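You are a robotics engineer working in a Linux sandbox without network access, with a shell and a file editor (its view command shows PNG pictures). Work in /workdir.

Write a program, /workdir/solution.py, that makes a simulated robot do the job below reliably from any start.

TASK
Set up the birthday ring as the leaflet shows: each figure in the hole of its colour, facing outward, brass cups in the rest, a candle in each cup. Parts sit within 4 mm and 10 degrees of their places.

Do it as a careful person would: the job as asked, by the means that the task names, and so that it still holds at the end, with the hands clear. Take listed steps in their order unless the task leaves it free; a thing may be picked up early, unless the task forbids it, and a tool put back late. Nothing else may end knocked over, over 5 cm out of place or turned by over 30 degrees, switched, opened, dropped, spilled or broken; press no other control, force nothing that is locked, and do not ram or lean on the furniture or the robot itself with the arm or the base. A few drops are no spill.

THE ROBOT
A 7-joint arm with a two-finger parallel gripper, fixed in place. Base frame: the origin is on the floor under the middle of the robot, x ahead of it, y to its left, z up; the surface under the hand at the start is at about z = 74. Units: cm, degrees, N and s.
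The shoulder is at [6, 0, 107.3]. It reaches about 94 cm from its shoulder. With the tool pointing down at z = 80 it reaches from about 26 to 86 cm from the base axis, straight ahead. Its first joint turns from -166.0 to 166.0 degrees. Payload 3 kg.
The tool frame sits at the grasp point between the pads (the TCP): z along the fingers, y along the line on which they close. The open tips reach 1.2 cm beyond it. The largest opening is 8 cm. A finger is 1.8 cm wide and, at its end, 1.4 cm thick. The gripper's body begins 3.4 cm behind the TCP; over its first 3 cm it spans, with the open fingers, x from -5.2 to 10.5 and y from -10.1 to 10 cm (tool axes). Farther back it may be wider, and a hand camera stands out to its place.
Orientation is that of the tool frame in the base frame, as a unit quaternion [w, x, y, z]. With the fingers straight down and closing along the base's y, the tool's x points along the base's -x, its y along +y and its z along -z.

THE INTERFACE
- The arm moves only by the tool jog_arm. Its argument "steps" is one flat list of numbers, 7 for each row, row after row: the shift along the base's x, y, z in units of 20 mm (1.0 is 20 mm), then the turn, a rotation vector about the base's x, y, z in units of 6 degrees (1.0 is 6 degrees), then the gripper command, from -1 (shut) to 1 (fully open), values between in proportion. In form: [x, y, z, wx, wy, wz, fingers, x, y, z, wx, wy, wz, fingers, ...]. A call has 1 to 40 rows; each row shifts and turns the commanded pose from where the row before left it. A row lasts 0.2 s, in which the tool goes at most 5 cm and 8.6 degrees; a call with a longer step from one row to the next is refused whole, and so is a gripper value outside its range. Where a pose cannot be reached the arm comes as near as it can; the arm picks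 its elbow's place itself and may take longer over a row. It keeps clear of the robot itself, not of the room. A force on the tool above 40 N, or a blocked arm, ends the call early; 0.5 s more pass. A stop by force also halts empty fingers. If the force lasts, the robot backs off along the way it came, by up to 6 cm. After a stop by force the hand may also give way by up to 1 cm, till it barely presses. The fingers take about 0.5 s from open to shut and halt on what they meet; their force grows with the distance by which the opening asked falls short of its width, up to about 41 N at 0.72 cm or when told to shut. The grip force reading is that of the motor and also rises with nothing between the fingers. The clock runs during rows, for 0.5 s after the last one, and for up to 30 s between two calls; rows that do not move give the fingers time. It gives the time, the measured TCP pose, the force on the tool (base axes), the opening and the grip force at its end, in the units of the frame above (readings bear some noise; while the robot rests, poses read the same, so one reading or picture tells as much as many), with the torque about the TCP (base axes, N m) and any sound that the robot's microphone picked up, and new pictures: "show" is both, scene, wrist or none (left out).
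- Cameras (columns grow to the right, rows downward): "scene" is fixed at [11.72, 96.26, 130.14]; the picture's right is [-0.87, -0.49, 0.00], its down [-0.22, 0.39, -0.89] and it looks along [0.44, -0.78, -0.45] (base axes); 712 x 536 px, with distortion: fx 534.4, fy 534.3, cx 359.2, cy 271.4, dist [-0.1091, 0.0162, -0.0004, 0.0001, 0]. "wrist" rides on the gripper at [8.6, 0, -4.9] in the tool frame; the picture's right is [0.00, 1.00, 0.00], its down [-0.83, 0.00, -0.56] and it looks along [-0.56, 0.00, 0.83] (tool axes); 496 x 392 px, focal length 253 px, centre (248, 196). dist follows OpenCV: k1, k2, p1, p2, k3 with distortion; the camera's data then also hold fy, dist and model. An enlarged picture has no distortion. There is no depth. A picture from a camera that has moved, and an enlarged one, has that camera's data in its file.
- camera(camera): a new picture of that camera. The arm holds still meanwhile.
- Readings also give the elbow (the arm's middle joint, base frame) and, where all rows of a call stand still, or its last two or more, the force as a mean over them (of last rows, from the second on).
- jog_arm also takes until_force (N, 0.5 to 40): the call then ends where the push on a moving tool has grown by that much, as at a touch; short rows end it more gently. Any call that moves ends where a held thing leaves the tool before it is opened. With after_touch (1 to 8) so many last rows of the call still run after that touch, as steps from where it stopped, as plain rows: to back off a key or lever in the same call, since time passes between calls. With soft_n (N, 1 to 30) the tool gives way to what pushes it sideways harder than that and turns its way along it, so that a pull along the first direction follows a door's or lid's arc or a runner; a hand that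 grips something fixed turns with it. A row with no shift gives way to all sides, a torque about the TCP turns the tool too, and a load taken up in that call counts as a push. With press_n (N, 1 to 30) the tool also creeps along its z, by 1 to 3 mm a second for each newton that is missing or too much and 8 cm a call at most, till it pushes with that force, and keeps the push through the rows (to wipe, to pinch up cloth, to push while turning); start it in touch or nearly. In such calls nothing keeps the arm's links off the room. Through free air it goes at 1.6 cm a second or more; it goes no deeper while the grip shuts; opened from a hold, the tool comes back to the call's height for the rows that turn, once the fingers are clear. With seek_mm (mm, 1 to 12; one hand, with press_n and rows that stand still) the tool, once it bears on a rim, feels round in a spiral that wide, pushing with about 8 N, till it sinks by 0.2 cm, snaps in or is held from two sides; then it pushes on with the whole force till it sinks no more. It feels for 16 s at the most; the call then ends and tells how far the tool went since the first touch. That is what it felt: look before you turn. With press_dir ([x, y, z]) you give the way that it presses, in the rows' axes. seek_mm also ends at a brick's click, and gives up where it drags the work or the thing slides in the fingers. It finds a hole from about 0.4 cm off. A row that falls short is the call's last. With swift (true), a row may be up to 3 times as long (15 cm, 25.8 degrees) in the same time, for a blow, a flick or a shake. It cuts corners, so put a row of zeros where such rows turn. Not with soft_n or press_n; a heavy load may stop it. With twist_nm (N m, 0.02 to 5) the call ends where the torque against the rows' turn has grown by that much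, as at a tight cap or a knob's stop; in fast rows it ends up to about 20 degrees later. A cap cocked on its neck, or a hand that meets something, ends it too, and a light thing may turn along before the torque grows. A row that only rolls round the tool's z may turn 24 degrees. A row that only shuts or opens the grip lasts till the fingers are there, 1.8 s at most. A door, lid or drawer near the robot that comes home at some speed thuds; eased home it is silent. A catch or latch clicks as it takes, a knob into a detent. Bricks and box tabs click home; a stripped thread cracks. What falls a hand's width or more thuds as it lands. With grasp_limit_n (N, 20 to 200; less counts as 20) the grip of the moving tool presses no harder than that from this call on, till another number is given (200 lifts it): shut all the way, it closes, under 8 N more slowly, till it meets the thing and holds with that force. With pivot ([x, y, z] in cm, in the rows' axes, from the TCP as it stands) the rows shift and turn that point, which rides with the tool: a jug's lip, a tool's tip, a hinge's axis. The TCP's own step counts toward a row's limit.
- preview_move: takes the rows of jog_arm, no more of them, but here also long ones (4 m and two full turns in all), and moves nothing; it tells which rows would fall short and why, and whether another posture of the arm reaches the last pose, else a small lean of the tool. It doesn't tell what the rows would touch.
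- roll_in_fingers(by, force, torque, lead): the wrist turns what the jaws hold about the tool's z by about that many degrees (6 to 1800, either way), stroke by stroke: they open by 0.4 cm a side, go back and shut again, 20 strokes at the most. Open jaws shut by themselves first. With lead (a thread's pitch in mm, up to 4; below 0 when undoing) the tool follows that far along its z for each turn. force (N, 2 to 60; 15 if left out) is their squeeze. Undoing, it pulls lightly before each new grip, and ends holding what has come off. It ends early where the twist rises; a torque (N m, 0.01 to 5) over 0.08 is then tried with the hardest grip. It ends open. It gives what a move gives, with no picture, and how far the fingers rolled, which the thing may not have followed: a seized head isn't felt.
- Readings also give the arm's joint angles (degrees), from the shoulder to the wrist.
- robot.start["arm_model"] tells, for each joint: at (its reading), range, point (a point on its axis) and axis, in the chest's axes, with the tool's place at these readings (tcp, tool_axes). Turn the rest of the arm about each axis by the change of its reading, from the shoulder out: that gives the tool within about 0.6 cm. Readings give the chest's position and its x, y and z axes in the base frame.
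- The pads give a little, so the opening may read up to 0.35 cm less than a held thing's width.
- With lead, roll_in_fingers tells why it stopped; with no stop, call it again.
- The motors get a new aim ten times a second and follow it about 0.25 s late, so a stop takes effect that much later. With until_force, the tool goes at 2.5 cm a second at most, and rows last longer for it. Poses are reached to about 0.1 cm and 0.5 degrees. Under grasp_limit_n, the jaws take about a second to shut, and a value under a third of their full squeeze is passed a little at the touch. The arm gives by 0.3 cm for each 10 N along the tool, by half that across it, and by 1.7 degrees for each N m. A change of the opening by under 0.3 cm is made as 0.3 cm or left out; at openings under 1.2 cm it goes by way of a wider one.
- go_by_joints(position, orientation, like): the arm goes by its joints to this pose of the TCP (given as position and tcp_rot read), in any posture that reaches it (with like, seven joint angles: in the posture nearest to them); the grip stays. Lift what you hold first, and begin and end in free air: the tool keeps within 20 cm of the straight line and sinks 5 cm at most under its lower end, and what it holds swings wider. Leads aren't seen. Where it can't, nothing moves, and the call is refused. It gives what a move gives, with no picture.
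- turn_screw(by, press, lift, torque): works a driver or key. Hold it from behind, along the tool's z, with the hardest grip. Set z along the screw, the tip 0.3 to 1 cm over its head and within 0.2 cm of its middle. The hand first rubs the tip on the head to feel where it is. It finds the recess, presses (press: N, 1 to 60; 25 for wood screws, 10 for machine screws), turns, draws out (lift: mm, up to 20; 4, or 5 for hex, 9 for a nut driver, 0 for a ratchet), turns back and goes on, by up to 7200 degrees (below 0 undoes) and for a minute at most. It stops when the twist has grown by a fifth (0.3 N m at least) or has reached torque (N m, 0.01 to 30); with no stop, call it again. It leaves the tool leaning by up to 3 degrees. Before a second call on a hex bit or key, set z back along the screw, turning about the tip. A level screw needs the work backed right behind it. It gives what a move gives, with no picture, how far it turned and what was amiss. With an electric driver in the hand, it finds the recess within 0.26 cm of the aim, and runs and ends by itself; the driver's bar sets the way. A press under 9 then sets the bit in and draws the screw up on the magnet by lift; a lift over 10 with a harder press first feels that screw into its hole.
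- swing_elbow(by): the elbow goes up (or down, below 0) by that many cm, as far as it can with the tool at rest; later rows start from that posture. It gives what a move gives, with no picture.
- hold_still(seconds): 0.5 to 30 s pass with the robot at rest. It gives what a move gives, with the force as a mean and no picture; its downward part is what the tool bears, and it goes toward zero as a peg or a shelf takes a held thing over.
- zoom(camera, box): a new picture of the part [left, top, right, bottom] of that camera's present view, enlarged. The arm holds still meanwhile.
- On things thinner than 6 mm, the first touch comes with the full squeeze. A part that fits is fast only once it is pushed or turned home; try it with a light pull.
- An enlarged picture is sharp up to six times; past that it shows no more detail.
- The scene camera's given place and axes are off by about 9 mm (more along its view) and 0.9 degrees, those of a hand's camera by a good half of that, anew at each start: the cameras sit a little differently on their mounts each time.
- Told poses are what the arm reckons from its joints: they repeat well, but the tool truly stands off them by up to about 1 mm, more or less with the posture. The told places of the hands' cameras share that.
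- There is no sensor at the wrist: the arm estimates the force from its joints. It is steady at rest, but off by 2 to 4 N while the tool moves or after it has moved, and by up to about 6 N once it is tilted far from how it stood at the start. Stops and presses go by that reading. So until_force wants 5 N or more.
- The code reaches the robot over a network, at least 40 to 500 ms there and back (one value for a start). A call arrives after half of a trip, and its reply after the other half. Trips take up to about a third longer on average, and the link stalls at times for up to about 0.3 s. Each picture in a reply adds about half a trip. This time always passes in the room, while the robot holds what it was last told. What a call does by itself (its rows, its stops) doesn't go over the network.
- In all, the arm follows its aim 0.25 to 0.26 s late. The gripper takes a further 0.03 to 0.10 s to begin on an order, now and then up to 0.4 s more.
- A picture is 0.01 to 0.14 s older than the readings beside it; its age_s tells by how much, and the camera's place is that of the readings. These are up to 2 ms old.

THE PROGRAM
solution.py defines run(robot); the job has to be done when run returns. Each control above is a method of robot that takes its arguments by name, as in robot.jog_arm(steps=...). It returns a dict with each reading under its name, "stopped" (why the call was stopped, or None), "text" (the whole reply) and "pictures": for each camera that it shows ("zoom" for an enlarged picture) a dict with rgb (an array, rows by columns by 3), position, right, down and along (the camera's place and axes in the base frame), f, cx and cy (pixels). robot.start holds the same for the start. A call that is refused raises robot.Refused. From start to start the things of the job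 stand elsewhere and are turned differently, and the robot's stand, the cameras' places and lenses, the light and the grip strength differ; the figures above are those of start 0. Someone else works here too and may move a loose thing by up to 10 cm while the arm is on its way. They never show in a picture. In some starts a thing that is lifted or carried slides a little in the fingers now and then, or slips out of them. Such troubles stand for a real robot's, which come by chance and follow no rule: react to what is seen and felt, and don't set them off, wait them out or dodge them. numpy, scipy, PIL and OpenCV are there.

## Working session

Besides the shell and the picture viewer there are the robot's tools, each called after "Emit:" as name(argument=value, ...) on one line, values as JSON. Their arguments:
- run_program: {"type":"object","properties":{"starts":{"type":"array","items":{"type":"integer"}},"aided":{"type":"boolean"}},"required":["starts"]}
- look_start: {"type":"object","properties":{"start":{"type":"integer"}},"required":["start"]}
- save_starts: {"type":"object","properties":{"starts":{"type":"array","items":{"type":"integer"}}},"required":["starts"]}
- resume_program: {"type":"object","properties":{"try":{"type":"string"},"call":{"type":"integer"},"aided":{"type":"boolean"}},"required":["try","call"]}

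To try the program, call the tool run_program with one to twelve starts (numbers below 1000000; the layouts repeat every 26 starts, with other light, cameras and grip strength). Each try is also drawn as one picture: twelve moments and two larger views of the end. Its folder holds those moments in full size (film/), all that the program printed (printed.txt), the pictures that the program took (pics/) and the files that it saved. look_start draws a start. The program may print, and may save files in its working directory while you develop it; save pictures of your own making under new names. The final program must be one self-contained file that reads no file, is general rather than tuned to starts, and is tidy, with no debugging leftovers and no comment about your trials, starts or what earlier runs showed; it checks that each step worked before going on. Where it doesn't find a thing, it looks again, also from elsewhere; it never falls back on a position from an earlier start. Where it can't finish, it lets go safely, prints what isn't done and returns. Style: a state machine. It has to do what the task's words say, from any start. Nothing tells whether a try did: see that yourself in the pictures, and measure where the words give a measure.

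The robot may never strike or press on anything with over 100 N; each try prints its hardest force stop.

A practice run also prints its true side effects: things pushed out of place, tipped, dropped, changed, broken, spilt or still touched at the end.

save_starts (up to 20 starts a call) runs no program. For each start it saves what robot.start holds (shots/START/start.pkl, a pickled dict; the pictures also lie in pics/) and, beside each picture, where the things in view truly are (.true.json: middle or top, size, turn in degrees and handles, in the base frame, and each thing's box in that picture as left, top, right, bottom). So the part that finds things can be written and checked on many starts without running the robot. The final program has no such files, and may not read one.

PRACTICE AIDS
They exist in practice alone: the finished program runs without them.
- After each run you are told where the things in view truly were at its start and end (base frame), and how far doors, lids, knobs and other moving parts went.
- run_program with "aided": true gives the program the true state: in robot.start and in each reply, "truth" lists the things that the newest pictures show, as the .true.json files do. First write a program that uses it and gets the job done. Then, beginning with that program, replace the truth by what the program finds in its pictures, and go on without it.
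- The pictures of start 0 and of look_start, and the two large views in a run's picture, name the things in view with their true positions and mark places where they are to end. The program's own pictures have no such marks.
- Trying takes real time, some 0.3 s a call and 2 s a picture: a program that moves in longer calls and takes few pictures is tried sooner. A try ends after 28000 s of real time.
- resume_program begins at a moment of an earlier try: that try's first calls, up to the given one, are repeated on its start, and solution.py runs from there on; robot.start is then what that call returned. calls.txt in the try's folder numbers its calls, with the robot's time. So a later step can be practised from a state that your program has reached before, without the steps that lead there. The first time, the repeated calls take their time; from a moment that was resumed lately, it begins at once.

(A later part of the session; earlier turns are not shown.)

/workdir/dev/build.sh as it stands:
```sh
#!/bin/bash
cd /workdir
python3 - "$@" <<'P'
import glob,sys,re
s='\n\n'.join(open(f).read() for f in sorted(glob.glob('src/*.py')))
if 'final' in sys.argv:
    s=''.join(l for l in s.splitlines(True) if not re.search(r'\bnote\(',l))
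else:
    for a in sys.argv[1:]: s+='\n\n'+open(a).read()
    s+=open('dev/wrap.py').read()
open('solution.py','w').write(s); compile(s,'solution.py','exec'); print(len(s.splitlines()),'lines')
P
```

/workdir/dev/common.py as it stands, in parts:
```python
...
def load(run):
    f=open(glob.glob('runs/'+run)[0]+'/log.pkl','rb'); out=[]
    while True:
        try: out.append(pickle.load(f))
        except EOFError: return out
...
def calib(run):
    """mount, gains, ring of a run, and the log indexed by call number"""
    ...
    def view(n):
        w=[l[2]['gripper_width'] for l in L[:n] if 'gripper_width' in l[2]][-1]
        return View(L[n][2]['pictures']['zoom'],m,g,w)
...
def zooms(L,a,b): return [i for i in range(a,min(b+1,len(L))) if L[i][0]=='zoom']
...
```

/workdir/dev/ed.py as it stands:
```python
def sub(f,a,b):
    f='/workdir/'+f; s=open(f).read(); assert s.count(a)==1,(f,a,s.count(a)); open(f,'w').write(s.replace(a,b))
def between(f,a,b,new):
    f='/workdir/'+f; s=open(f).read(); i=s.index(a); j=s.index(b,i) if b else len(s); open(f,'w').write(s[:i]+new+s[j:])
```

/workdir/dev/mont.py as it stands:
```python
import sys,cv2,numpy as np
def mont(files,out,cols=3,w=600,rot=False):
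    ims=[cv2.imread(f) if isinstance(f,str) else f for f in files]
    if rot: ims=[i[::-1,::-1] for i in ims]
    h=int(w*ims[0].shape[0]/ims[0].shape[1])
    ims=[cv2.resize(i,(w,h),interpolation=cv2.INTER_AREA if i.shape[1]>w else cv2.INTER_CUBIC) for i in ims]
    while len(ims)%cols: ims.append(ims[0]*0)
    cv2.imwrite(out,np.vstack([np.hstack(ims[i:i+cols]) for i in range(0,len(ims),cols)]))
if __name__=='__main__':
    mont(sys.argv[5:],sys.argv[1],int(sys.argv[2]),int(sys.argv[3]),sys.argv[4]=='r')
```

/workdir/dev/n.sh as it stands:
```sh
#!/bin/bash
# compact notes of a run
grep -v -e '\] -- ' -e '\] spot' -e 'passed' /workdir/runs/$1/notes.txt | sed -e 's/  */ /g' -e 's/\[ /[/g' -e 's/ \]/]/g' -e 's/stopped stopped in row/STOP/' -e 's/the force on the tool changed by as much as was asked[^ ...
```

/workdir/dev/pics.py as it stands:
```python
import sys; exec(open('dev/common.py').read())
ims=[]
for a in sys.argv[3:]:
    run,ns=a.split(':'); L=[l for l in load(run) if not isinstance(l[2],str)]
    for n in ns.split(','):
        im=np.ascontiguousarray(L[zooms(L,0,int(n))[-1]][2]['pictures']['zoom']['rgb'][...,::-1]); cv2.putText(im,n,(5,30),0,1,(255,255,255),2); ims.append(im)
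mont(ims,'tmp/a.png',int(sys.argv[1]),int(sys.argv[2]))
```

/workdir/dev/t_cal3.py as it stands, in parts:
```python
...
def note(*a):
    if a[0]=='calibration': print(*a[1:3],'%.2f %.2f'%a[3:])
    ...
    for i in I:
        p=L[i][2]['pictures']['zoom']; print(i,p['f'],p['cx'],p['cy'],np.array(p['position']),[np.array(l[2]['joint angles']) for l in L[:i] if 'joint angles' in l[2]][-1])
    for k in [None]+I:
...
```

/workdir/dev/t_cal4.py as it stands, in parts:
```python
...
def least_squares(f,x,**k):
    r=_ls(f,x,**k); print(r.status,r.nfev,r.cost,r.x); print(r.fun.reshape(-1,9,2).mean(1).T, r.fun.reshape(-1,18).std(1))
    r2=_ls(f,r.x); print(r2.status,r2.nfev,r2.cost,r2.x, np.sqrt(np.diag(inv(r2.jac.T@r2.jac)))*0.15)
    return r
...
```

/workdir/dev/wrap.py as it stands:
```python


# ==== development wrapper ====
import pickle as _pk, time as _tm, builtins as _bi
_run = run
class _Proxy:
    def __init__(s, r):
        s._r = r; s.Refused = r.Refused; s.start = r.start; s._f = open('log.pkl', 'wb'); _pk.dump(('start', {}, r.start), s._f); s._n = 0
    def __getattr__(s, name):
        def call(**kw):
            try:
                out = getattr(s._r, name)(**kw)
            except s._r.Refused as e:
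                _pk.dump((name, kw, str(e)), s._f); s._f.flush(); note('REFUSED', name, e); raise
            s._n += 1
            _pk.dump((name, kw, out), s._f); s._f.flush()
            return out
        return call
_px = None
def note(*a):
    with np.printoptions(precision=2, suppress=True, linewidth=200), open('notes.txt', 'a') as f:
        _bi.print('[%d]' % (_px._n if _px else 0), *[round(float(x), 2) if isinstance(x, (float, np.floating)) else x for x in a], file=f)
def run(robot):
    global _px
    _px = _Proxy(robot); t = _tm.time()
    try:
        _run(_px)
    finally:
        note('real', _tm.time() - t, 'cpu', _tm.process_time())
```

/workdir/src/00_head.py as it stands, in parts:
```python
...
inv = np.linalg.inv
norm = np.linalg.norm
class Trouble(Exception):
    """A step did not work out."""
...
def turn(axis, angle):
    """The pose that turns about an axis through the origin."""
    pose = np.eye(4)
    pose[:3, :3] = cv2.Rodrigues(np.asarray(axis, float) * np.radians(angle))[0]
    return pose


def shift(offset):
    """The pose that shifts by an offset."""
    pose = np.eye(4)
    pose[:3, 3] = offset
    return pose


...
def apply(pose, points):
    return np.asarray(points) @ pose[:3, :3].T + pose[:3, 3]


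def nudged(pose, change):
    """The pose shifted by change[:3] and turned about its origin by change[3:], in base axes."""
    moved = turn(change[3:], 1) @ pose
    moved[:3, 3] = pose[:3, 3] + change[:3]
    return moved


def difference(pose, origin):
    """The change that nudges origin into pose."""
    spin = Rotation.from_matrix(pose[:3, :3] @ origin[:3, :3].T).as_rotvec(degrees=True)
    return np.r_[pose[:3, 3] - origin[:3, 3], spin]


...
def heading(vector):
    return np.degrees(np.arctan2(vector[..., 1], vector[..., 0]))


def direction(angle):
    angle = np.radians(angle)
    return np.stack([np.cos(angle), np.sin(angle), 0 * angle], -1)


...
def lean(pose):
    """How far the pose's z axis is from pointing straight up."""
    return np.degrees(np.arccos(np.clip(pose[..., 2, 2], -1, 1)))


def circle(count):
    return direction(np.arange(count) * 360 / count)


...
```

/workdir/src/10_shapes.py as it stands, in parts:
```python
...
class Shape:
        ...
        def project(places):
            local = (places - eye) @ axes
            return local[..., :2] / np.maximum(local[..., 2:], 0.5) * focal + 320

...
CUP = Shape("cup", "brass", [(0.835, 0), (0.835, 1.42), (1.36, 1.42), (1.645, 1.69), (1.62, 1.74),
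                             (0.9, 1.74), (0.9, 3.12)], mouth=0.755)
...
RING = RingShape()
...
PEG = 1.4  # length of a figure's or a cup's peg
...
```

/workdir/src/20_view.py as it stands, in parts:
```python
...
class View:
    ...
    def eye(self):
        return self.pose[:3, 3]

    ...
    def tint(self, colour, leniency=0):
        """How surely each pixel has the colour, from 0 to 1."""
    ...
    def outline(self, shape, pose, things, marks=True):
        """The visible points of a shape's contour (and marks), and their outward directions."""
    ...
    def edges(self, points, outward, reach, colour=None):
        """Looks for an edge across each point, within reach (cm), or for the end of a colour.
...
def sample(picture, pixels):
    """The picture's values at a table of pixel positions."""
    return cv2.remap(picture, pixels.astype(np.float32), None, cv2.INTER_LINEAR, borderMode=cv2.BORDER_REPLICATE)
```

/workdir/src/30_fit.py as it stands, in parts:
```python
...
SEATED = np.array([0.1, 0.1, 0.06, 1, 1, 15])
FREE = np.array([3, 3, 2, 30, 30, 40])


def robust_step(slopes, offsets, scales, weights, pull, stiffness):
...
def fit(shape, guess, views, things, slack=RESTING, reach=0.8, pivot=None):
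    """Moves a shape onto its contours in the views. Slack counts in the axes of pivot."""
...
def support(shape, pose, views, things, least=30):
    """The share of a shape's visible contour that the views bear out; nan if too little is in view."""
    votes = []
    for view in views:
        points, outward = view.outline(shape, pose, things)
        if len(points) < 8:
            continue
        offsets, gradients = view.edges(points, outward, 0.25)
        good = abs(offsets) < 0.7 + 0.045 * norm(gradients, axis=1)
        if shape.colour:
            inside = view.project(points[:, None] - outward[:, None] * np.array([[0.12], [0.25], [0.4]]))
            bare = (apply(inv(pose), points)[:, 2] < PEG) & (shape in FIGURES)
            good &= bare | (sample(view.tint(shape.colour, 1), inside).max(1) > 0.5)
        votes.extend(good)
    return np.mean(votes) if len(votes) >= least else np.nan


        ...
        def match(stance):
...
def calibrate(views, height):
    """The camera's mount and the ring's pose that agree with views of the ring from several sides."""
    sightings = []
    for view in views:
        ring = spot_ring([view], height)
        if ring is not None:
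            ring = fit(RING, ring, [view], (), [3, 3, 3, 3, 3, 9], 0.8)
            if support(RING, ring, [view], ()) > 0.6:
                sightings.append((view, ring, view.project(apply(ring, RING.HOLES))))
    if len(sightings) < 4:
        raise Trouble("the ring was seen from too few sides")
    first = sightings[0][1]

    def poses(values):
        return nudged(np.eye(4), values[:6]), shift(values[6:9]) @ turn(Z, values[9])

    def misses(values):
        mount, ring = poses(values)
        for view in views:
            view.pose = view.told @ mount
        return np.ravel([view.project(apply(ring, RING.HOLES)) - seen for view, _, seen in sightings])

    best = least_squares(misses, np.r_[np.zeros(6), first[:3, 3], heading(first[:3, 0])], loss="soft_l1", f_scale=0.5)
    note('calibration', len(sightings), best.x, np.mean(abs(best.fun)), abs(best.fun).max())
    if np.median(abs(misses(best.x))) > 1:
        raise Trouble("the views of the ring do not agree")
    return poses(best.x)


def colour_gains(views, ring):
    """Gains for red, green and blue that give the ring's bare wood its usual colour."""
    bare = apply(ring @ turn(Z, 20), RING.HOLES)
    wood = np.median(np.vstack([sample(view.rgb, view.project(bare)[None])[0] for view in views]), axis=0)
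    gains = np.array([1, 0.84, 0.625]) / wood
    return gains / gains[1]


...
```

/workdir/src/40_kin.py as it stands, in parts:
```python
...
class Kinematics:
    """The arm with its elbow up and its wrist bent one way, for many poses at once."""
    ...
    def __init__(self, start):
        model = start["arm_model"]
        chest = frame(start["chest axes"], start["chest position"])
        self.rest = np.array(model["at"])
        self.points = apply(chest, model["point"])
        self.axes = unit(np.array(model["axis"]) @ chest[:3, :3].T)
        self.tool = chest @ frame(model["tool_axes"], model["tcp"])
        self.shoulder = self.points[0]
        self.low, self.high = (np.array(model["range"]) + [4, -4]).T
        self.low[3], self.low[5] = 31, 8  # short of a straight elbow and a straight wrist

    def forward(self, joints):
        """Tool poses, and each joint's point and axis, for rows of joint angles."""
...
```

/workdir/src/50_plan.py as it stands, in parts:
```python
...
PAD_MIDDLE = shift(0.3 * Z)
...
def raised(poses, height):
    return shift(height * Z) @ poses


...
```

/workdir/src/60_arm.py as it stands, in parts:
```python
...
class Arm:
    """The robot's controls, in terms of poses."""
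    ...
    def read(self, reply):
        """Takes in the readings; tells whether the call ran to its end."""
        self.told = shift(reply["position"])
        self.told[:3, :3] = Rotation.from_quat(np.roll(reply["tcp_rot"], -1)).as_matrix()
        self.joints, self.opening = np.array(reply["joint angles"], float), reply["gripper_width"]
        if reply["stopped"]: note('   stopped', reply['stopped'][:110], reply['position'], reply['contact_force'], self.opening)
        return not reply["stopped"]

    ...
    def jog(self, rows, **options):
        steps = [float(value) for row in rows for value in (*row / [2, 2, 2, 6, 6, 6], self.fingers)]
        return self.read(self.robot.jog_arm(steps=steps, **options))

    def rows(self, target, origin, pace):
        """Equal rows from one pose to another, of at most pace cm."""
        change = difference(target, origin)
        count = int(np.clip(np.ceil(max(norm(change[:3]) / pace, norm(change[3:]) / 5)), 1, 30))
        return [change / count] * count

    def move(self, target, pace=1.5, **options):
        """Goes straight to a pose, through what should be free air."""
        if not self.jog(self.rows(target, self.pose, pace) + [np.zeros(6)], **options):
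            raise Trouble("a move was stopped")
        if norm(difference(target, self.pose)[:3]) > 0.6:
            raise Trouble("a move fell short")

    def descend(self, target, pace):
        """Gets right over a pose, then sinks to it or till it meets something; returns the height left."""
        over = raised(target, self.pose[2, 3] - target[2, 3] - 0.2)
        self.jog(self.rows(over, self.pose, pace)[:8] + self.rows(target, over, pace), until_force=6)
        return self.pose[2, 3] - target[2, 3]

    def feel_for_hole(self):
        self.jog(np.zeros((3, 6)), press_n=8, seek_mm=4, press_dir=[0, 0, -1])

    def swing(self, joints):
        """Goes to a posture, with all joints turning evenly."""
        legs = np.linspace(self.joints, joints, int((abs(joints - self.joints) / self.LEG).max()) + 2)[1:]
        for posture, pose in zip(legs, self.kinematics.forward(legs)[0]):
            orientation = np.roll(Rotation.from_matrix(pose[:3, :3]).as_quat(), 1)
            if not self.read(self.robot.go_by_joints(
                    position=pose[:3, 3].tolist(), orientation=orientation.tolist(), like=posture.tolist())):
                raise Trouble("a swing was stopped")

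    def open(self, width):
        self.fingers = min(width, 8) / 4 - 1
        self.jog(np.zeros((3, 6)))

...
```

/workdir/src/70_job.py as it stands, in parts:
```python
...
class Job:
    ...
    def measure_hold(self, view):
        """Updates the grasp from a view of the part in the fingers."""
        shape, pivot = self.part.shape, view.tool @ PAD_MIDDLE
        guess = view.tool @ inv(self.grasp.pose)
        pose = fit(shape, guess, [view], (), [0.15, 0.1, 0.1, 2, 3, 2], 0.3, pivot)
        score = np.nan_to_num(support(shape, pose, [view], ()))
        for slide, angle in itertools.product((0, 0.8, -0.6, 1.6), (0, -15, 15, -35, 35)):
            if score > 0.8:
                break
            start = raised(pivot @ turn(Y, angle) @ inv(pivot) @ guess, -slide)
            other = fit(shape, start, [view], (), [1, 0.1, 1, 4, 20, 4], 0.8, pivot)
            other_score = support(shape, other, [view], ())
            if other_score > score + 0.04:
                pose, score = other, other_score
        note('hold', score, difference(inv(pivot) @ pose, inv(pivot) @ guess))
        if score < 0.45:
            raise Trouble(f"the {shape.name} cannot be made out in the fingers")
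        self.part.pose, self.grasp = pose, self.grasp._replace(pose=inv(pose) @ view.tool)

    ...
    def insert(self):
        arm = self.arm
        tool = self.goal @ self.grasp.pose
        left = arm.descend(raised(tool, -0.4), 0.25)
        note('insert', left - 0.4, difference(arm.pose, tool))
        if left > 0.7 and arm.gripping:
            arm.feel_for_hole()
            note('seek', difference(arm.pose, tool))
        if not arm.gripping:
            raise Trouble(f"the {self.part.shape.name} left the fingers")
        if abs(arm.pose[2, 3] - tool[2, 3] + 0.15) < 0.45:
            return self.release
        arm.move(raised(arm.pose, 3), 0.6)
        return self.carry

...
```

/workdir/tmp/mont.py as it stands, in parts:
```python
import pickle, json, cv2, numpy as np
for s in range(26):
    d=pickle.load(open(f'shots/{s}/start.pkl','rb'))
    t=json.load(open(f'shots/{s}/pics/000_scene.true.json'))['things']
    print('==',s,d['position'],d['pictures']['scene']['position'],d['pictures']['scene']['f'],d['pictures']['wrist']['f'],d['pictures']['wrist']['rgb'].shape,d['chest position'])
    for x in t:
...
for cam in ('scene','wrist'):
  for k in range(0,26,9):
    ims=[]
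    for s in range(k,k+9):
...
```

```bash
cd /workdir && cat > dev/t_cal5.py <<'E'
exec(open('dev/common.py').read())
def solve(S,w):
    first=S[0][0]@S[0][1]
    def poses(v): return nudged(np.eye(4),v[:6]),shift(v[6:9])@turn(Z,v[9])
    def misses(v):
        m,r=poses(v); return np.ravel([difference(t@m@s,r)/w for t,s in S])
    return least_squares(misses,np.r_[np.zeros(6),first[:3,3],heading(first[:3,0])],loss='soft_l1')
for run in sys.argv[1:]:
    print(run); L,view,ring=calib(run)
    txt=open(f'runs/{run}/notes.txt').read()
    a=int(re.findall(r'\[(\d+)\] -- calibrate',txt)[-1]); b=int(re.findall(r'\[(\d+)\] calibration',txt)[-1]); c=int(re.findall(r'\[(\d+)\] -- insert',txt)[0])
    S=[];I=[]
    for i in zooms(L,0,c):
        v=view(i); v.pose=v.told
        if len(v.outline(RING,ring,())[0])<200: continue
        r=fit(RING,ring,[v],(),[3,3,3,3,3,9],0.8); r=fit(RING,r,[v],(),[3,3,3,3,3,9],0.4)
        if support(RING,r,[v],())>0.8: S.append((v.told,inv(v.told)@r)); I.append(i)
    C=[s for s,i in zip(S,I) if a<i<=b]
    for name,s,w in (('cal',C,[.05,.05,.05,.1,.1,.05]),('cal',C,[.05,.05,.05,.2,.2,.05]),('all',S,[.05,.05,.05,.1,.1,.05]),('all',S,[.05,.05,.05,.5,.5,.1])):
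        r=solve(s,np.array(w)); print(name,len(s),r.x,(r.fun.reshape(-1,6)*w).std(0))
    H=np.array([[float(x) for x in m.split()] for m in re.findall(r'hold [\d.]+ \[([^\]]*)\]\n[^\n]*ring \[[\d.]+\]',txt)]); print('hold',np.median(H,0), re.findall(r'calibration.*',txt))
E
python3 dev/t_cal5.py 012_start24 010_start24 012_start23 012_start3 012_start12
```

```text
012_start24
cal 6 [  -0.43    0.05   -0.42    0.08    0.12   -0.01   64.03   13.48   76.04 -177.6 ] [0.02 0.03 0.02 0.05 0.03 0.02]
cal 6 [  -0.42    0.05   -0.42    0.08    0.1    -0.02   64.03   13.48   76.04 -177.6 ] [0.02 0.03 0.02 0.06 0.03 0.02]
all 12 [  -0.43    0.05   -0.42    0.05    0.12    0.06   64.03   13.49   76.05 -177.66] [0.02 0.03 0.02 0.05 0.05 0.03]
all 12 [  -0.43    0.07   -0.42    0.1     0.11    0.08   64.03   13.49   76.05 -177.69] [0.02 0.03 0.01 0.04 0.04 0.03]
hold [-0.01 -0.11  0.01 -0.11 -0.03 -0.22] ['calibration 6 [  -0.7     0.02   -0.42    0.04    0.61   -0.33   64.03   13.48   76.04 -177.13] 0.2 0.63']
010_start24
cal 6 [  -0.43    0.06   -0.43    0.07    0.1     0.04   64.02   13.48   76.06 -177.65] [0.01 0.01 0.02 0.05 0.05 0.03]
cal 6 [  -0.41    0.06   -0.43    0.08    0.06    0.07   64.02   13.48   76.06 -177.69] [0.01 0.01 0.02 0.05 0.05 0.02]
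all 12 [  -0.44    0.05   -0.43    0.05    0.12    0.05   64.03   13.48   76.07 -177.66] [0.02 0.02 0.02 0.05 0.06 0.02]
all 12 [  -0.44    0.09   -0.43    0.12    0.13    0.07   64.03   13.48   76.07 -177.67] [0.01 0.02 0.01 0.04 0.05 0.03]
hold nan ['calibration 4 [  -0.42    0.02   -0.42    0.03    0.08    0.09   64.02   13.48   76.06 -178.05] 0.09 0.33']
012_start23
cal 5 [-0.06 -0.26  0.21  0.26  0.28 -0.28 67.53 21.72 76.19 90.62] [0.02 0.01 0.01 0.   0.03 0.01]
cal 5 [-0.06 -0.26  0.21  0.26  0.28 -0.27 67.53 21.72 76.19 90.61] [0.02 0.01 0.01 0.01 0.03 0.01]
all 13 [-0.07 -0.27  0.21  0.26  0.29 -0.31 67.53 21.72 76.2  90.65] [0.02 0.01 0.02 0.03 0.11 0.04]
all 13 [-0.06 -0.26  0.21  0.28  0.28 -0.32 67.53 21.72 76.21 90.66] [0.02 0.01 0.02 0.03 0.11 0.04]
hold [-0.02  0.06  0.01  0.03  0.44  0.  ] ['calibration 5 [ 0.05 -0.27  0.22  0.26  0.05 -0.11 67.53 21.72 76.18 90.38] 0.1 0.27']
012_start3
cal 5 [  -0.14   -0.06    0.29    0.18   -0.18    0.14   52.85   45.88   76.05 -133.97] [0.   0.01 0.01 0.03 0.06 0.01]
cal 5 [  -0.14   -0.06    0.29    0.18   -0.17    0.15   52.85   45.88   76.05 -133.98] [0.   0.01 0.01 0.03 0.06 0.01]
all 11 [  -0.1    -0.06    0.28    0.16   -0.26    0.19   52.84   45.88   76.07 -134.06] [0.02 0.01 0.03 0.07 0.05 0.05]
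all 11 [  -0.11    0.      0.28    0.25   -0.26    0.2    52.84   45.87   76.08 -134.06] [0.02 0.02 0.02 0.06 0.05 0.05]
hold [-0.02 -0.02  0.03  0.09  0.47  0.  ] ['calibration 5 [  -0.16   -0.06    0.29    0.17   -0.14    0.05   52.84   45.88   76.05 -133.88] 0.12 0.45']
012_start12
cal 5 [  0.33   0.26  -0.73  -0.33   0.     0.21  66.67  19.2   76.19 174.69] [0.01 0.   0.01 0.03 0.02 0.03]
cal 5 [  0.33   0.26  -0.73  -0.33   0.01   0.24  66.67  19.2   76.19 174.67] [0.01 0.   0.01 0.02 0.03 0.02]
all 10 [  0.32   0.25  -0.72  -0.33   0.04   0.16  66.68  19.2   76.18 174.75] [0.01 0.01 0.02 0.05 0.03 0.02]
all 10 [  0.3    0.3   -0.73  -0.26   0.08   0.17  66.68  19.2   76.18 174.76] [0.01 0.01 0.01 0.07 0.04 0.02]
hold [-0.03 -0.04  0.04 -0.1  -0.02  0.  ] ['calibration 5 [  0.24   0.25  -0.73  -0.34   0.2    0.    66.67  19.2   76.18 174.96] 0.06 0.18']
numpy/_core/fromnumeric.py:3860: RuntimeWarning: Mean of empty slice.
  return _methods._mean(a, axis=axis, dtype=dtype,
numpy/_core/_methods.py:144: RuntimeWarning: invalid value encountered in scalar divide
  ret = ret.dtype.type(ret / rcount)
```

```bash
cd /workdir && cat > tmp/e.py <<'E'
exec(open('dev/ed.py').read())
between('src/30_fit.py','''                sightings.append((view, ring, view.project''','def colour_gains','''                sightings.append((view.told, ring))
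    if len(sightings) < 4:
        raise Trouble("the ring was seen from too few sides")
    first = sightings[0][1]

    def poses(values):
        return nudged(np.eye(4), values[:6]), shift(values[6:9]) @ turn(Z, values[9])

    def misses(values):
        mount, ring = poses(values)
        return np.ravel([difference(told @ mount @ inv(told) @ seen, ring) / SCATTER for told, seen in sightings])

    best = least_squares(misses, np.r_[np.zeros(6), first[:3, 3], heading(first[:3, 0])], loss="soft_l1")
    note('calibration', len(sightings), best.x, np.mean(abs(best.fun)), abs(best.fun).max())
    if np.sum(abs(best.fun).reshape(-1, 6).max(1) < 5) < 4:
        raise Trouble("the views of the ring do not agree")
    mount, ring = poses(best.x)
    for view in views:
        view.pose = view.told @ mount
    return mount, ring


''')
sub('src/30_fit.py','''FREE = np.array([3, 3, 2, 30, 30, 40])
''','''FREE = np.array([3, 3, 2, 30, 30, 40])
SCATTER = np.array([0.03, 0.03, 0.03, 0.06, 0.06, 0.04])  # of the ring's pose, from view to view
''')
E
python3 tmp/e.py; dev/n.sh 012_start12 | grep -n -B3 -A3 REFUSED | cut -c1-170 | head -50; echo; dev/n.sh 012_start23 | grep -B22 -A14 TROUBLE | cut -c1-170
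```

```text
40-[90] at grip [0.02 -0. 0. 0.42 -0.12 -0.06]
41-[91] width 1.18 1.19
42-[92] goal True [75.76 14.9 74.8] 0.0 35.35
43:[93] REFUSED go_by_joints it found no way there; nothing moved
44-[93] TROUBLE it found no way there; nothing moved
45-[94] goal True [75.76 14.9 74.8] 0.0 35.35
46:[94] REFUSED go_by_joints it found no way there; nothing moved
47-[94] TROUBLE it found no way there; nothing moved
48-[95] goal True [75.76 14.9 74.8] 0.0 35.35
49:[95] REFUSED go_by_joints it found no way there; nothing moved
50-[95] TROUBLE it found no way there; nothing moved
51-[96] goal True [75.76 14.9 74.8] 0.0 35.35
52:[96] REFUSED go_by_joints it found no way there; nothing moved
53-[96] TROUBLE it found no way there; nothing moved
54-[97] goal False [36.67 49.2 74.12] 0.0 35.35
55-[101] hold 1.0 [-0. -0.05 -0.02 0.32 -1.29 0.05]

[303] STOP 13: force [60.97, 29.23, 77.89] [-0.1, -1.2, 0.8] 1.77
[303] insert -0.1 [0.03 0.02 -0.1 -0.01 -0.09 0.14]
[307] ring [nan] [0.03 0. -0.03 -0. -0. 0.14]
[307] check 0.69 [0.04 0.25]
[307] plan cup [50.24 -2.79 75.68] 0.4 [1.8 4.5 0.] tilt 5.27 5.0 True
[314] pre 0.71 [-0. 0.09 0.01 0.27 -0.47 0.]
[314] mouth [0.98]
[315] at grip [-0. -0.04 -0.03 -0.16 -0.3 0.04]
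[316] width 1.76 1.8
[317] goal True [58.82 16.6 74.77] 0.0 4.76
[324] hold 0.75 [-0.16 0.12 0.2 -0.82 1.74 -0.07]
[324] ring [1.] [0.05 -0.06 0.01 0. -0. -0.2]
[324] align [0.14 -0.22 -2.19 1.89 -0.37 -0.44]
[327] hold 0.8 [0.17 -0. -0.19 0.12 -1.56 0.04]
[327] ring [1. nan] [-0.01 0.01 -0.02 0. -0. 0.09]
[327] align [-0.06 0.27 -0.2 -1.47 -0.21 0.01]
[330] hold 0.71 [-0.14 0. 0.17 -0.03 1.51 -0.03]
[330] ring [0.98 nan] [0.01 0. -0.02 0. -0. -0.]
[330] align [-0.01 -0.16 0.12 1.32 0.26 0.03]
[331] STOP 8: force [58.85, 16.31, 79.14] [-0.6, -0.4, 0.0] 1.72
[331] insert 1.04 [-0.09 0. 1.04 -0.03 -0.09 -0.02]
[332] seek [-0.78 -0.58 -0.22 -0.31 -0.45 0.15]
[334] TROUBLE a move fell short
[345] ring anew 0.71 [-0.61 -0.71 0.03 -0. 0. 0.24]
[345] seated star 0.95 [0.05 1.88]
[345] seated tree 0.83 [0.09 1.28]
[345] seated heart 0.98 [0.09 1.9]
[345] seated toadstool 0.88 [0.07 1.1]
[345] seated number 0.82 [0.1 1.1]
[345] seated cup 0.73 [0.06 0.92]
[345] found cup 0.84 [58.21 15.82 76.3] 0.61 -59.16 False
[345] mouth [0.43 0.56 0.76]
[345] plan cup [79.41 -8.84 75.72] 0.18 [1.8 4.5 0.] tilt 0.18 0.0 True
[351] pre 0.74 [-0.06 0.04 -0.01 0.27 0.3 -0.]
[351] mouth [0.89]
[352] at grip [0.02 0.07 -0.05 0.14 -0.08 -0.09]
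[353] width 1.72 1.8
```

```bash
cd /workdir && cat > tmp/q.py <<'E'
exec(open('dev/common.py').read())
L=load('012_start12'); n=-1
for l in L:
    if not isinstance(l[2],str): n+=1
    if 91<=n<=94: print(n,l[0],{k:np.array(v) for k,v in l[1].items() if k!='steps'}, l[2] if isinstance(l[2],str) else (np.array(l[2]['position']),np.array(l[2]['joint angles'])))
L=[l for l in load('012_start23') if not isinstance(l[2],str)]
for i in range(331,336): print(i,L[i][0],{k:v for k,v in L[i][1].items() if k!='steps'},L[i][2]['text'][:420].replace('\n',' | '))
E
python3 tmp/q.py; cat > dev/t_hold.py <<'E'
exec(open('dev/common.py').read())
E
python3 dev/pics.py 3 1400 012_start23:324,327,330 012_start24:422,425,431
```

```text
91 jog_arm {'grasp_limit_n': array(35)} (array([73.13, 57.78, 79.59]), array([  39.7,   79.3,    2. ,   43.2,   -7.4,   21.9, -172.3]))
92 jog_arm {} (array([73.13, 57.74, 82.49]), array([  39.4,   73.9,    2.3,   49. ,   -8. ,   21.8, -171.9]))
93 jog_arm {} (array([73.18, 57.79, 91.49]), array([  39.9,   62.5,    1.4,   56.1,   -5.6,   26.3, -173.3]))
93 go_by_joints {'position': array([78.97, 34.75, 90.94]), 'orientation': array([ 0.21, -0.42,  0.87,  0.11]), 'like': array([ 23.92,  47.5 ,   0.7 ,  78.59,  23.39,  32.08, -45.09])} it found no way there; nothing moved
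94 jog_arm {} (array([73.18, 57.79, 91.48]), array([  39.9,   62.6,    1.4,   56.1,   -5.6,   26.2, -173.3]))
94 go_by_joints {'position': array([78.95, 34.77, 90.46]), 'orientation': array([ 0.21, -0.43,  0.87,  0.11]), 'like': array([ 23.95,  47.93,   0.7 ,  78.52,  23.73,  31.81, -45.48])} it found no way there; nothing moved
331 jog_arm {'until_force': 6} time: 474.8 | position: [58.85, 16.31, 79.14] | tcp_rot: [0.009, 0.796, -0.604, 0.027] | contact_force: [-0.6, -0.4, 0.0] | torque: [0.11, 0.05, -0.02] | gripper_width: 1.72 | gripper_force: 27.7 | joint angles: [15.0, 28.9, 2.0, 126.0, -9.8, 24.5, -80.0] | elbow: [27.57, 6.11, 131.01] | joints allow a turn about the tool's z of: [240.0, -160.0] | chest position: [-0.02, -0.01, 107.3] | chest axes: [[1.0, 0.0, 0.0001], [0.0, 1.0, 0.0], [-
332 jog_arm {'press_n': 8, 'seek_mm': 4, 'press_dir': [0, 0, -1]} time: 489.6 | position: [58.16, 15.73, 77.88] | tcp_rot: [0.009, 0.797, -0.603, 0.031] | contact_force: [8.0, -4.9, 8.9] | mean force: [0.02, -0.32, 7.22] | torque: [0.14, 0.07, -0.03] | gripper_width: 1.72 | gripper_force: 28.4 | joint angles: [14.6, 29.8, 1.8, 127.4, -11.6, 21.9, -78.9] | elbow: [28.11, 5.98, 130.61] | joints allow a turn about the tool's z of: [250.0, -160.0] | the tool went since the first touch: [-0.7, -0.65, -0.05] | 
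333 jog_arm {} time: 491.9 | position: [58.13, 15.74, 77.89] | tcp_rot: [0.009, 0.797, -0.603, 0.031] | contact_force: [0.0, -0.3, -0.5] | mean force: [0.26, -0.7, -0.47] | torque: [0.15, 0.07, -0.11] | gripper_width: 3.22 | gripper_force: 0.0 | joint angles: [14.6, 29.8, 1.9, 127.4, -11.6, 21.9, -78.9] | elbow: [28.0, 5.98, 130.6] | joints allow a turn about the tool's z of: [250.0, -160.0] | chest position: [-0.01, -0.01, 107.3] | chest axes: [[1.0, 0.0
334 jog_arm {} time: 493.7 | position: [57.7, 15.88, 80.84] | tcp_rot: [0.01, 0.8, -0.6, 0.026] | contact_force: [1.0, 0.1, -1.2] | torque: [0.06, 0.06, -0.06] | gripper_width: 3.22 | gripper_force: 0.0 | joint angles: [13.5, 25.2, 3.4, 129.0, -10.6, 25.4, -80.1] | elbow: [26.19, 5.4, 132.39] | joints allow a turn about the tool's z of: [250.0, -160.0] | chest position: [-0.01, -0.01, 107.3] | chest axes: [[1.0, 0.0, 0.0], [0.0, 1.0, 0.0], [0.0, 0.0, 1.
335 jog_arm {} time: 496.7 | position: [57.72, 15.87, 90.19] | tcp_rot: [0.01, 0.8, -0.6, 0.026] | contact_force: [-1.2, -1.4, -0.5] | torque: [0.17, -0.14, -0.24] | gripper_width: 3.22 | gripper_force: 0.1 | joint angles: [11.7, 13.1, 5.8, 129.5, -7.4, 36.9, -83.0] | elbow: [20.61, 3.9, 136.2] | joints allow a turn about the tool's z of: [210.0, -130.0] | chest position: [-0.01, -0.01, 107.3] | chest axes: [[1.0, 0.0, 0.0], [0.0, 1.0, 0.0], [0.0, 0.0, 
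```

View /workdir/tmp/a.png

```text
read_image /workdir/tmp/a.png failed: ret.returncode=1, ret.stderr=b'convert: the picture is 4200x2212 pixels; each side may be at most 4096\n'
```

```bash
cd /workdir && python3 dev/pics.py 3 420 012_start23:324,327,330 012_start24:422,425,431; cat > tmp/q.py <<'E'
exec(open('dev/common.py').read())
L=[l for l in load('012_start23') if not isinstance(l[2],str)]
for i in range(331,335): print(i,L[i][2]['stopped'],[t for t in L[i][2]['text'].split('\n') if not re.match('time|position|tcp_rot|contact|torque|gripper|joint|elbow|chest',t)], np.array(L[i][1]['steps']).reshape(-1,7).sum(0))
E
python3 tmp/q.py
```

```text
331 stopped in row 8: the force on the tool changed by as much as was asked; the commanded pose now lies on the row's line, as far along as the tool got ["stopped in row 8: the force on the tool changed by as much as was asked; the commanded pose now lies on the row's line, as far along as the tool got"] [  0.    -0.12  -1.19   0.22   0.04   0.01 -11.  ]
332 None ['mean force: [0.02, -0.32, 7.22]', 'the tool went since the first touch: [-0.7, -0.65, -0.05]'] [ 0.  0.  0.  0.  0.  0. -3.]
333 None ['mean force: [0.26, -0.7, -0.47]'] [ 0.   0.   0.   0.   0.   0.  -0.6]
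334 None [] [ 0.    0.    1.75  0.    0.    0.   -1.2 ]
```

View /workdir/tmp/a.png

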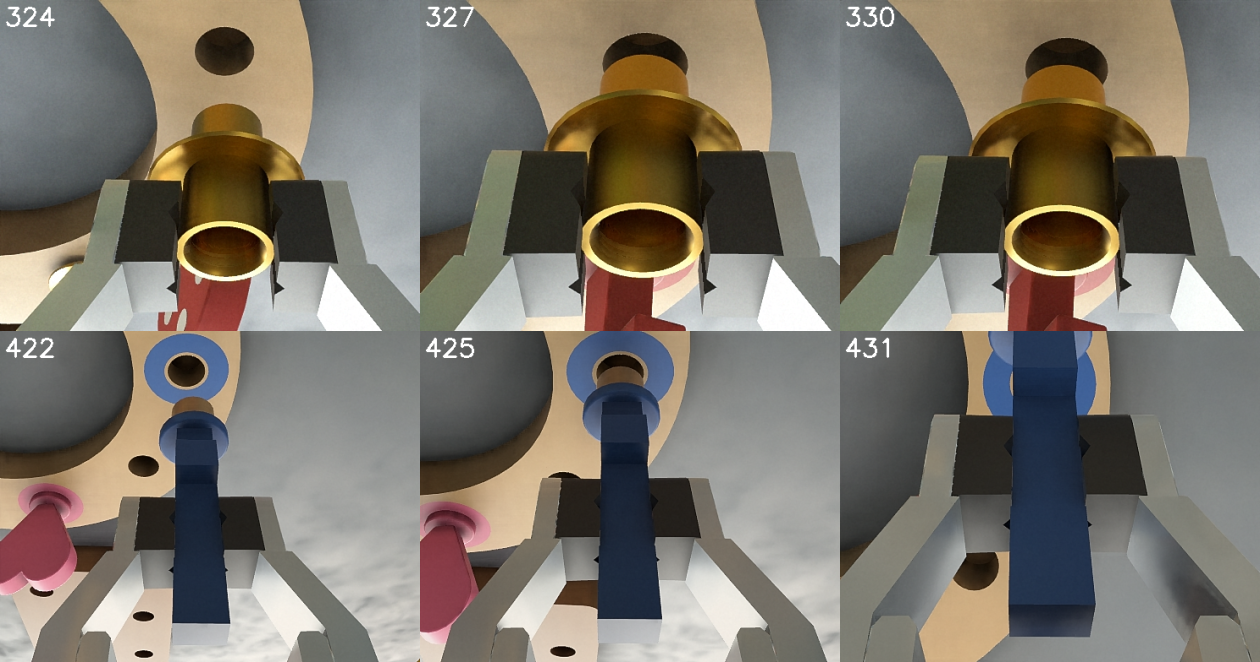

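```bash
cd /workdir && cat > dev/x_ref.py <<'E'
def run(robot):
    arm=Arm.__new__(Arm); arm.robot=robot; arm.bias=np.eye(4); arm.fingers=-1; arm.read(robot.start)
    arm.kinematics=Kinematics(_S)
    j0=arm.joints.copy(); j1=np.array([23.92,47.5,0.7,78.59,23.39,32.08,-45.09])
    print(j0, np.array(_S['arm_model']['range']).tolist())
    for share in (1,0.9,0.75,0.5,0.25):
        try:
            arm.swing(j0+share*(j1-j0)); print(share,'ok',arm.joints); break
        except robot.Refused as e: print(share,e)
    try:
        arm.swing(j1); print('rest ok',arm.joints)
    except robot.Refused as e: print('rest',e)
E
python3 - <<'E'
exec(open('dev/common.py').read())
s=load('012_start12')[0][2]
open('dev/x_ref.py','a').write('_S='+repr(json.loads(json.dumps({k:s[k] for k in ('arm_model','chest axes','chest position')},default=lambda a:np.asarray(a).tolist())))+'\n')
E
dev/build.sh dev/x_ref.py
cat > tmp/q.py <<'E'
exec(open('dev/common.py').read())
ims=[]
for run,ns in (('012_start23',(327,330)),('012_start24',(302,329))):
    L,view,ring=calib(run)
    for n in ns:
        v=view(n)
        tilt=180-lean(v.tool)
        g=shift(apply(v.tool,0.3*Z)-(1.9+0.9*abs(direction(tilt)).sum())*Z)
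        best=max((fit(CUP,shift(apply(v.tool,[d,0,0])-v.tool[:3,3])@g,[v],(),[0.15,0.1,0.1,2,3,2],0.3,v.tool@PAD_MIDDLE) for d in (0,.75,-.75)),key=lambda p:np.nan_to_num(support(CUP,p,[v],())))
        p=best
        for k in range(4):
            print(n,'%.2f'%support(CUP,p,[v],()),(inv(v.tool)@p)[:3,3],'%.1f'%lean(p)); p=fit(CUP,p,[v],(),[0.15,0.1,0.1,2,3,2],0.3 if k<2 else 0.2,v.tool@PAD_MIDDLE)
        pts,out=v.outline(CUP,p,()); off,gr=v.edges(pts,out,0.25); good=abs(off)<0.7+0.045*norm(gr,axis=1)
        ins=v.project(pts[:,None]-out[:,None]*np.array([[.12],[.25],[.4]])); col=sample(v.tint('brass',1),ins).max(1)>.5
        im=cv2.resize(v.rgb[...,::-1],None,fx=2,fy=2,interpolation=cv2.INTER_CUBIC)
        for u,a,b in zip(v.project(pts),good,col): cv2.circle(im,tuple(np.round((u+.5)*2).astype(int)),2,(255,255,0) if a and b else (0,0,255) if b else (255,0,255),-1)
        ims.append(im[:,150:-150])
mont(ims,'tmp/a.png',2,640)
E
python3 tmp/q.py
```

```text
1596 lines
327 0.69 [-0.39  0.06  3.31] 0.2
327 0.69 [-0.41  0.06  3.33] 0.3
327 0.69 [-0.41  0.06  3.33] 0.2
327 0.70 [-0.25  0.06  3.14] 1.5
330 0.72 [-0.39  0.05  3.3 ] 1.3
330 0.72 [-0.4   0.05  3.32] 1.4
330 0.70 [-0.4   0.05  3.32] 1.4
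330 0.77 [-0.25  0.05  3.14] 0.2
302 0.64 [-0.12  0.03  3.18] 0.2
302 0.64 [-0.12  0.03  3.18] 0.2
302 0.64 [-0.12  0.03  3.18] 0.2
302 0.64 [-0.12  0.03  3.18] 0.2
329 0.55 [-1.46  0.08  3.22] 0.2
329 0.67 [-1.5   0.05  3.26] 0.6
329 0.67 [-1.5   0.04  3.26] 0.6
329 0.67 [-1.5   0.04  3.26] 0.7
```

Emit:
resume_program(try="012_start12", call=93, aided=true)

```text
start 12: the program ran to its end; ended at 177 s after 5 calls; force stops 0; side effects: br tree is still touched; picture: runs/013_start12/film.png
truly, at the start (base frame, cm): birthday ring middle [66.7, 19.3, 75.0], turned -95.0 degrees; wooden number middle [71.0, 48.7, 74.9], turned -89.0 degrees; wooden tree middle [73.8, 58.1, 77.9], turned -142.0 degrees; wooden toadstool middle [74.0, 41.0, 77.2], turned -33.0 degrees; wooden heart middle [43.3, 25.8, 77.3], turned -174.0 degrees; wooden star middle [66.0, 62.2, 77.5], turned 68.0 degrees; brass cup middle [49.1, -12.6, 75.6], turned 174.0 degrees; beeswax candle middle [64.2, -1.5, 79.0], turned -90.0 degrees; brass cup middle [74.6, 1.7, 75.6], turned 158.0 degrees; beeswax candle middle [64.3, -7.3, 79.0], turned -90.0 degrees; brass cup middle [49.3, -5.1, 75.6], turned 97.0 degrees; beeswax candle middle [64.3, -13.1, 79.0], turned -90.0 degrees; brass cup middle [79.7, -5.7, 75.6], turned 26.0 degrees; beeswax candle middle [64.3, -18.9, 79.0], turned -90.0 degrees; figure block middle [58.7, 46.1, 75.0], turned -95.0 degrees
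truly, at the end (base frame, cm): birthday ring middle [66.7, 19.3, 75.0], turned -95.0 degrees; wooden number middle [71.0, 48.7, 74.9], turned -89.0 degrees; wooden tree middle [79.6, 35.5, 89.5], turned 51.0 degrees; wooden toadstool middle [74.0, 41.0, 77.2], turned -33.0 degrees; wooden heart middle [43.3, 25.8, 77.3], turned -174.0 degrees; wooden star middle [76.3, 21.8, 78.1], turned -75.0 degrees; brass cup middle [49.1, -12.6, 75.6], turned 174.0 degrees; beeswax candle middle [64.2, -1.5, 79.0], turned -90.0 degrees; brass cup middle [74.6, 1.7, 75.6], turned 158.0 degrees; beeswax candle middle [64.3, -7.3, 79.0], turned -90.0 degrees; brass cup middle [49.3, -5.1, 75.6], turned 97.0 degrees; beeswax candle middle [64.3, -13.1, 79.0], turned -90.0 degrees; brass cup middle [79.7, -5.7, 75.6], turned 26.0 degrees; beeswax candle middle [64.3, -18.9, 79.0], turned -90.0 degrees; leaflet middle [92.2, 23.3, 87.3], turned -91.0 degrees; figure block middle [58.7, 46.1, 75.0], turned -95.0 degrees
[  39.9   62.5    1.4   56.1   -5.6   26.3 -173.3] [[-164.0, 164.0], [-99.0, 99.0], [-164.0, 164.0], [6.0, 174.0], [-164.0, 164.0], [-33.0, 179.0], [-209.0, 119.0]]
1 it found no way there; nothing moved
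0.9 it found no way there; nothing moved
0.75 it found no way there; nothing moved
0.5 ok [  31.7   55.1    1.3   67.1    8.4   29.5 -109.1]
rest ok [ 22.9  47.4   2.   78.7  21.7  31.9 -44.3]
```

View /workdir/tmp/a.png

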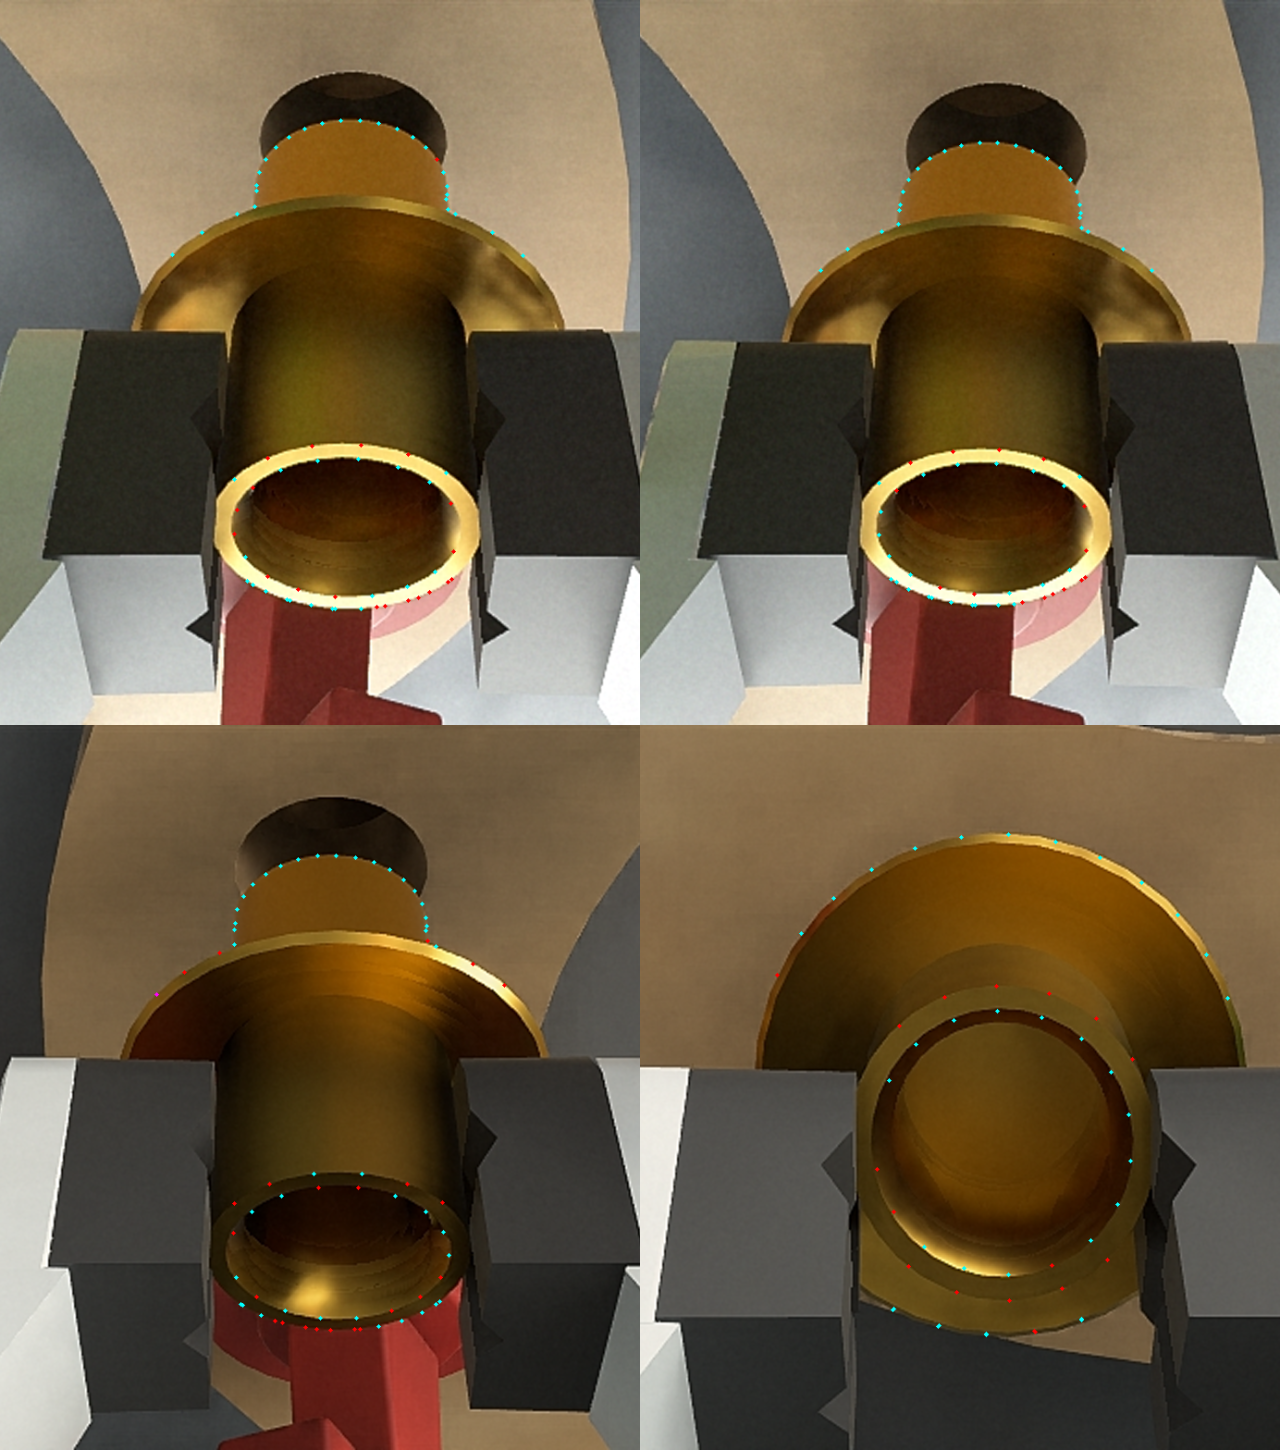

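```bash
cd /workdir && cat > tmp/e.py <<'E'
exec(open('dev/ed.py').read())
sub('src/30_fit.py','view.edges(points, outward, 0.25)','view.edges(points, outward, 0.11 if shape is CUP else 0.25)')
between('src/60_arm.py','    def swing(self','    def open(self','''    def swing(self, joints, fineness=1):
        """Goes to a posture, with all joints turning evenly; in shorter legs if one is refused."""
        legs = np.linspace(self.joints, joints, int(fineness * (abs(joints - self.joints) / self.LEG).max()) + 2)[1:]
        try:
            for posture, pose in zip(legs, self.kinematics.forward(legs)[0]):
                orientation = np.roll(Rotation.from_matrix(pose[:3, :3]).as_quat(), 1)
                if not self.read(self.robot.go_by_joints(
                        position=pose[:3, 3].tolist(), orientation=orientation.tolist(), like=posture.tolist())):
                    raise Trouble("a swing was stopped")
        except self.robot.Refused:
            if fineness > 4:
                raise
            self.swing(joints, 2.5 * fineness)

''')
between('src/60_arm.py','    def move(self','    def descend','''    def move(self, target, pace=1.5, **options):
        """Goes straight to a pose, through what should be free air."""
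        for _ in range(2):
            if not self.jog(self.rows(target, self.pose, pace) + [np.zeros(6)], **options):
                raise Trouble("a move was stopped")
            if norm(difference(target, self.pose)[:3]) < 0.6:
                return
        raise Trouble("a move fell short")

''')
between('src/60_arm.py','    def feel_for_hole','    def swing','''    def press(self, **options):
        self.jog(np.zeros((5, 6)), press_n=8, press_dir=[0, 0, -1], **options)

''')
between('src/70_job.py','        left = arm.descend(raised(tool, -0.4), 0.25)','        if not arm.gripping:','''        left = arm.descend(raised(tool, -0.4), 0.25) - 0.4
        note('insert', left, difference(arm.pose, tool))
        if left > PEG - 0.25 and arm.gripping:  # on the rim
            arm.press(seek_mm=4)
            note('seek', difference(arm.pose, tool))
        elif left > 0.2 and arm.gripping:  # rubbing in the hole
            arm.press(soft_n=4)
            note('press', difference(arm.pose, tool))
''')
sub('src/70_job.py','[0.15, 0.1, 0.1, 2, 3, 2], 0.3, pivot)','[0.15, 0.1, 0.1, 2, 3, 2], 0.2, pivot)')
sub('src/70_job.py','''            other_score = support(shape, other, [view], ())
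            if other_score > score + 0.04:''','''            other_score = support(shape, other, [view], ()) - norm(difference(other, guess)[3:]) / 300
            if other_score > score + 0.04:''')
E
python3 tmp/e.py; dev/build.sh
```

```text
1591 lines
```

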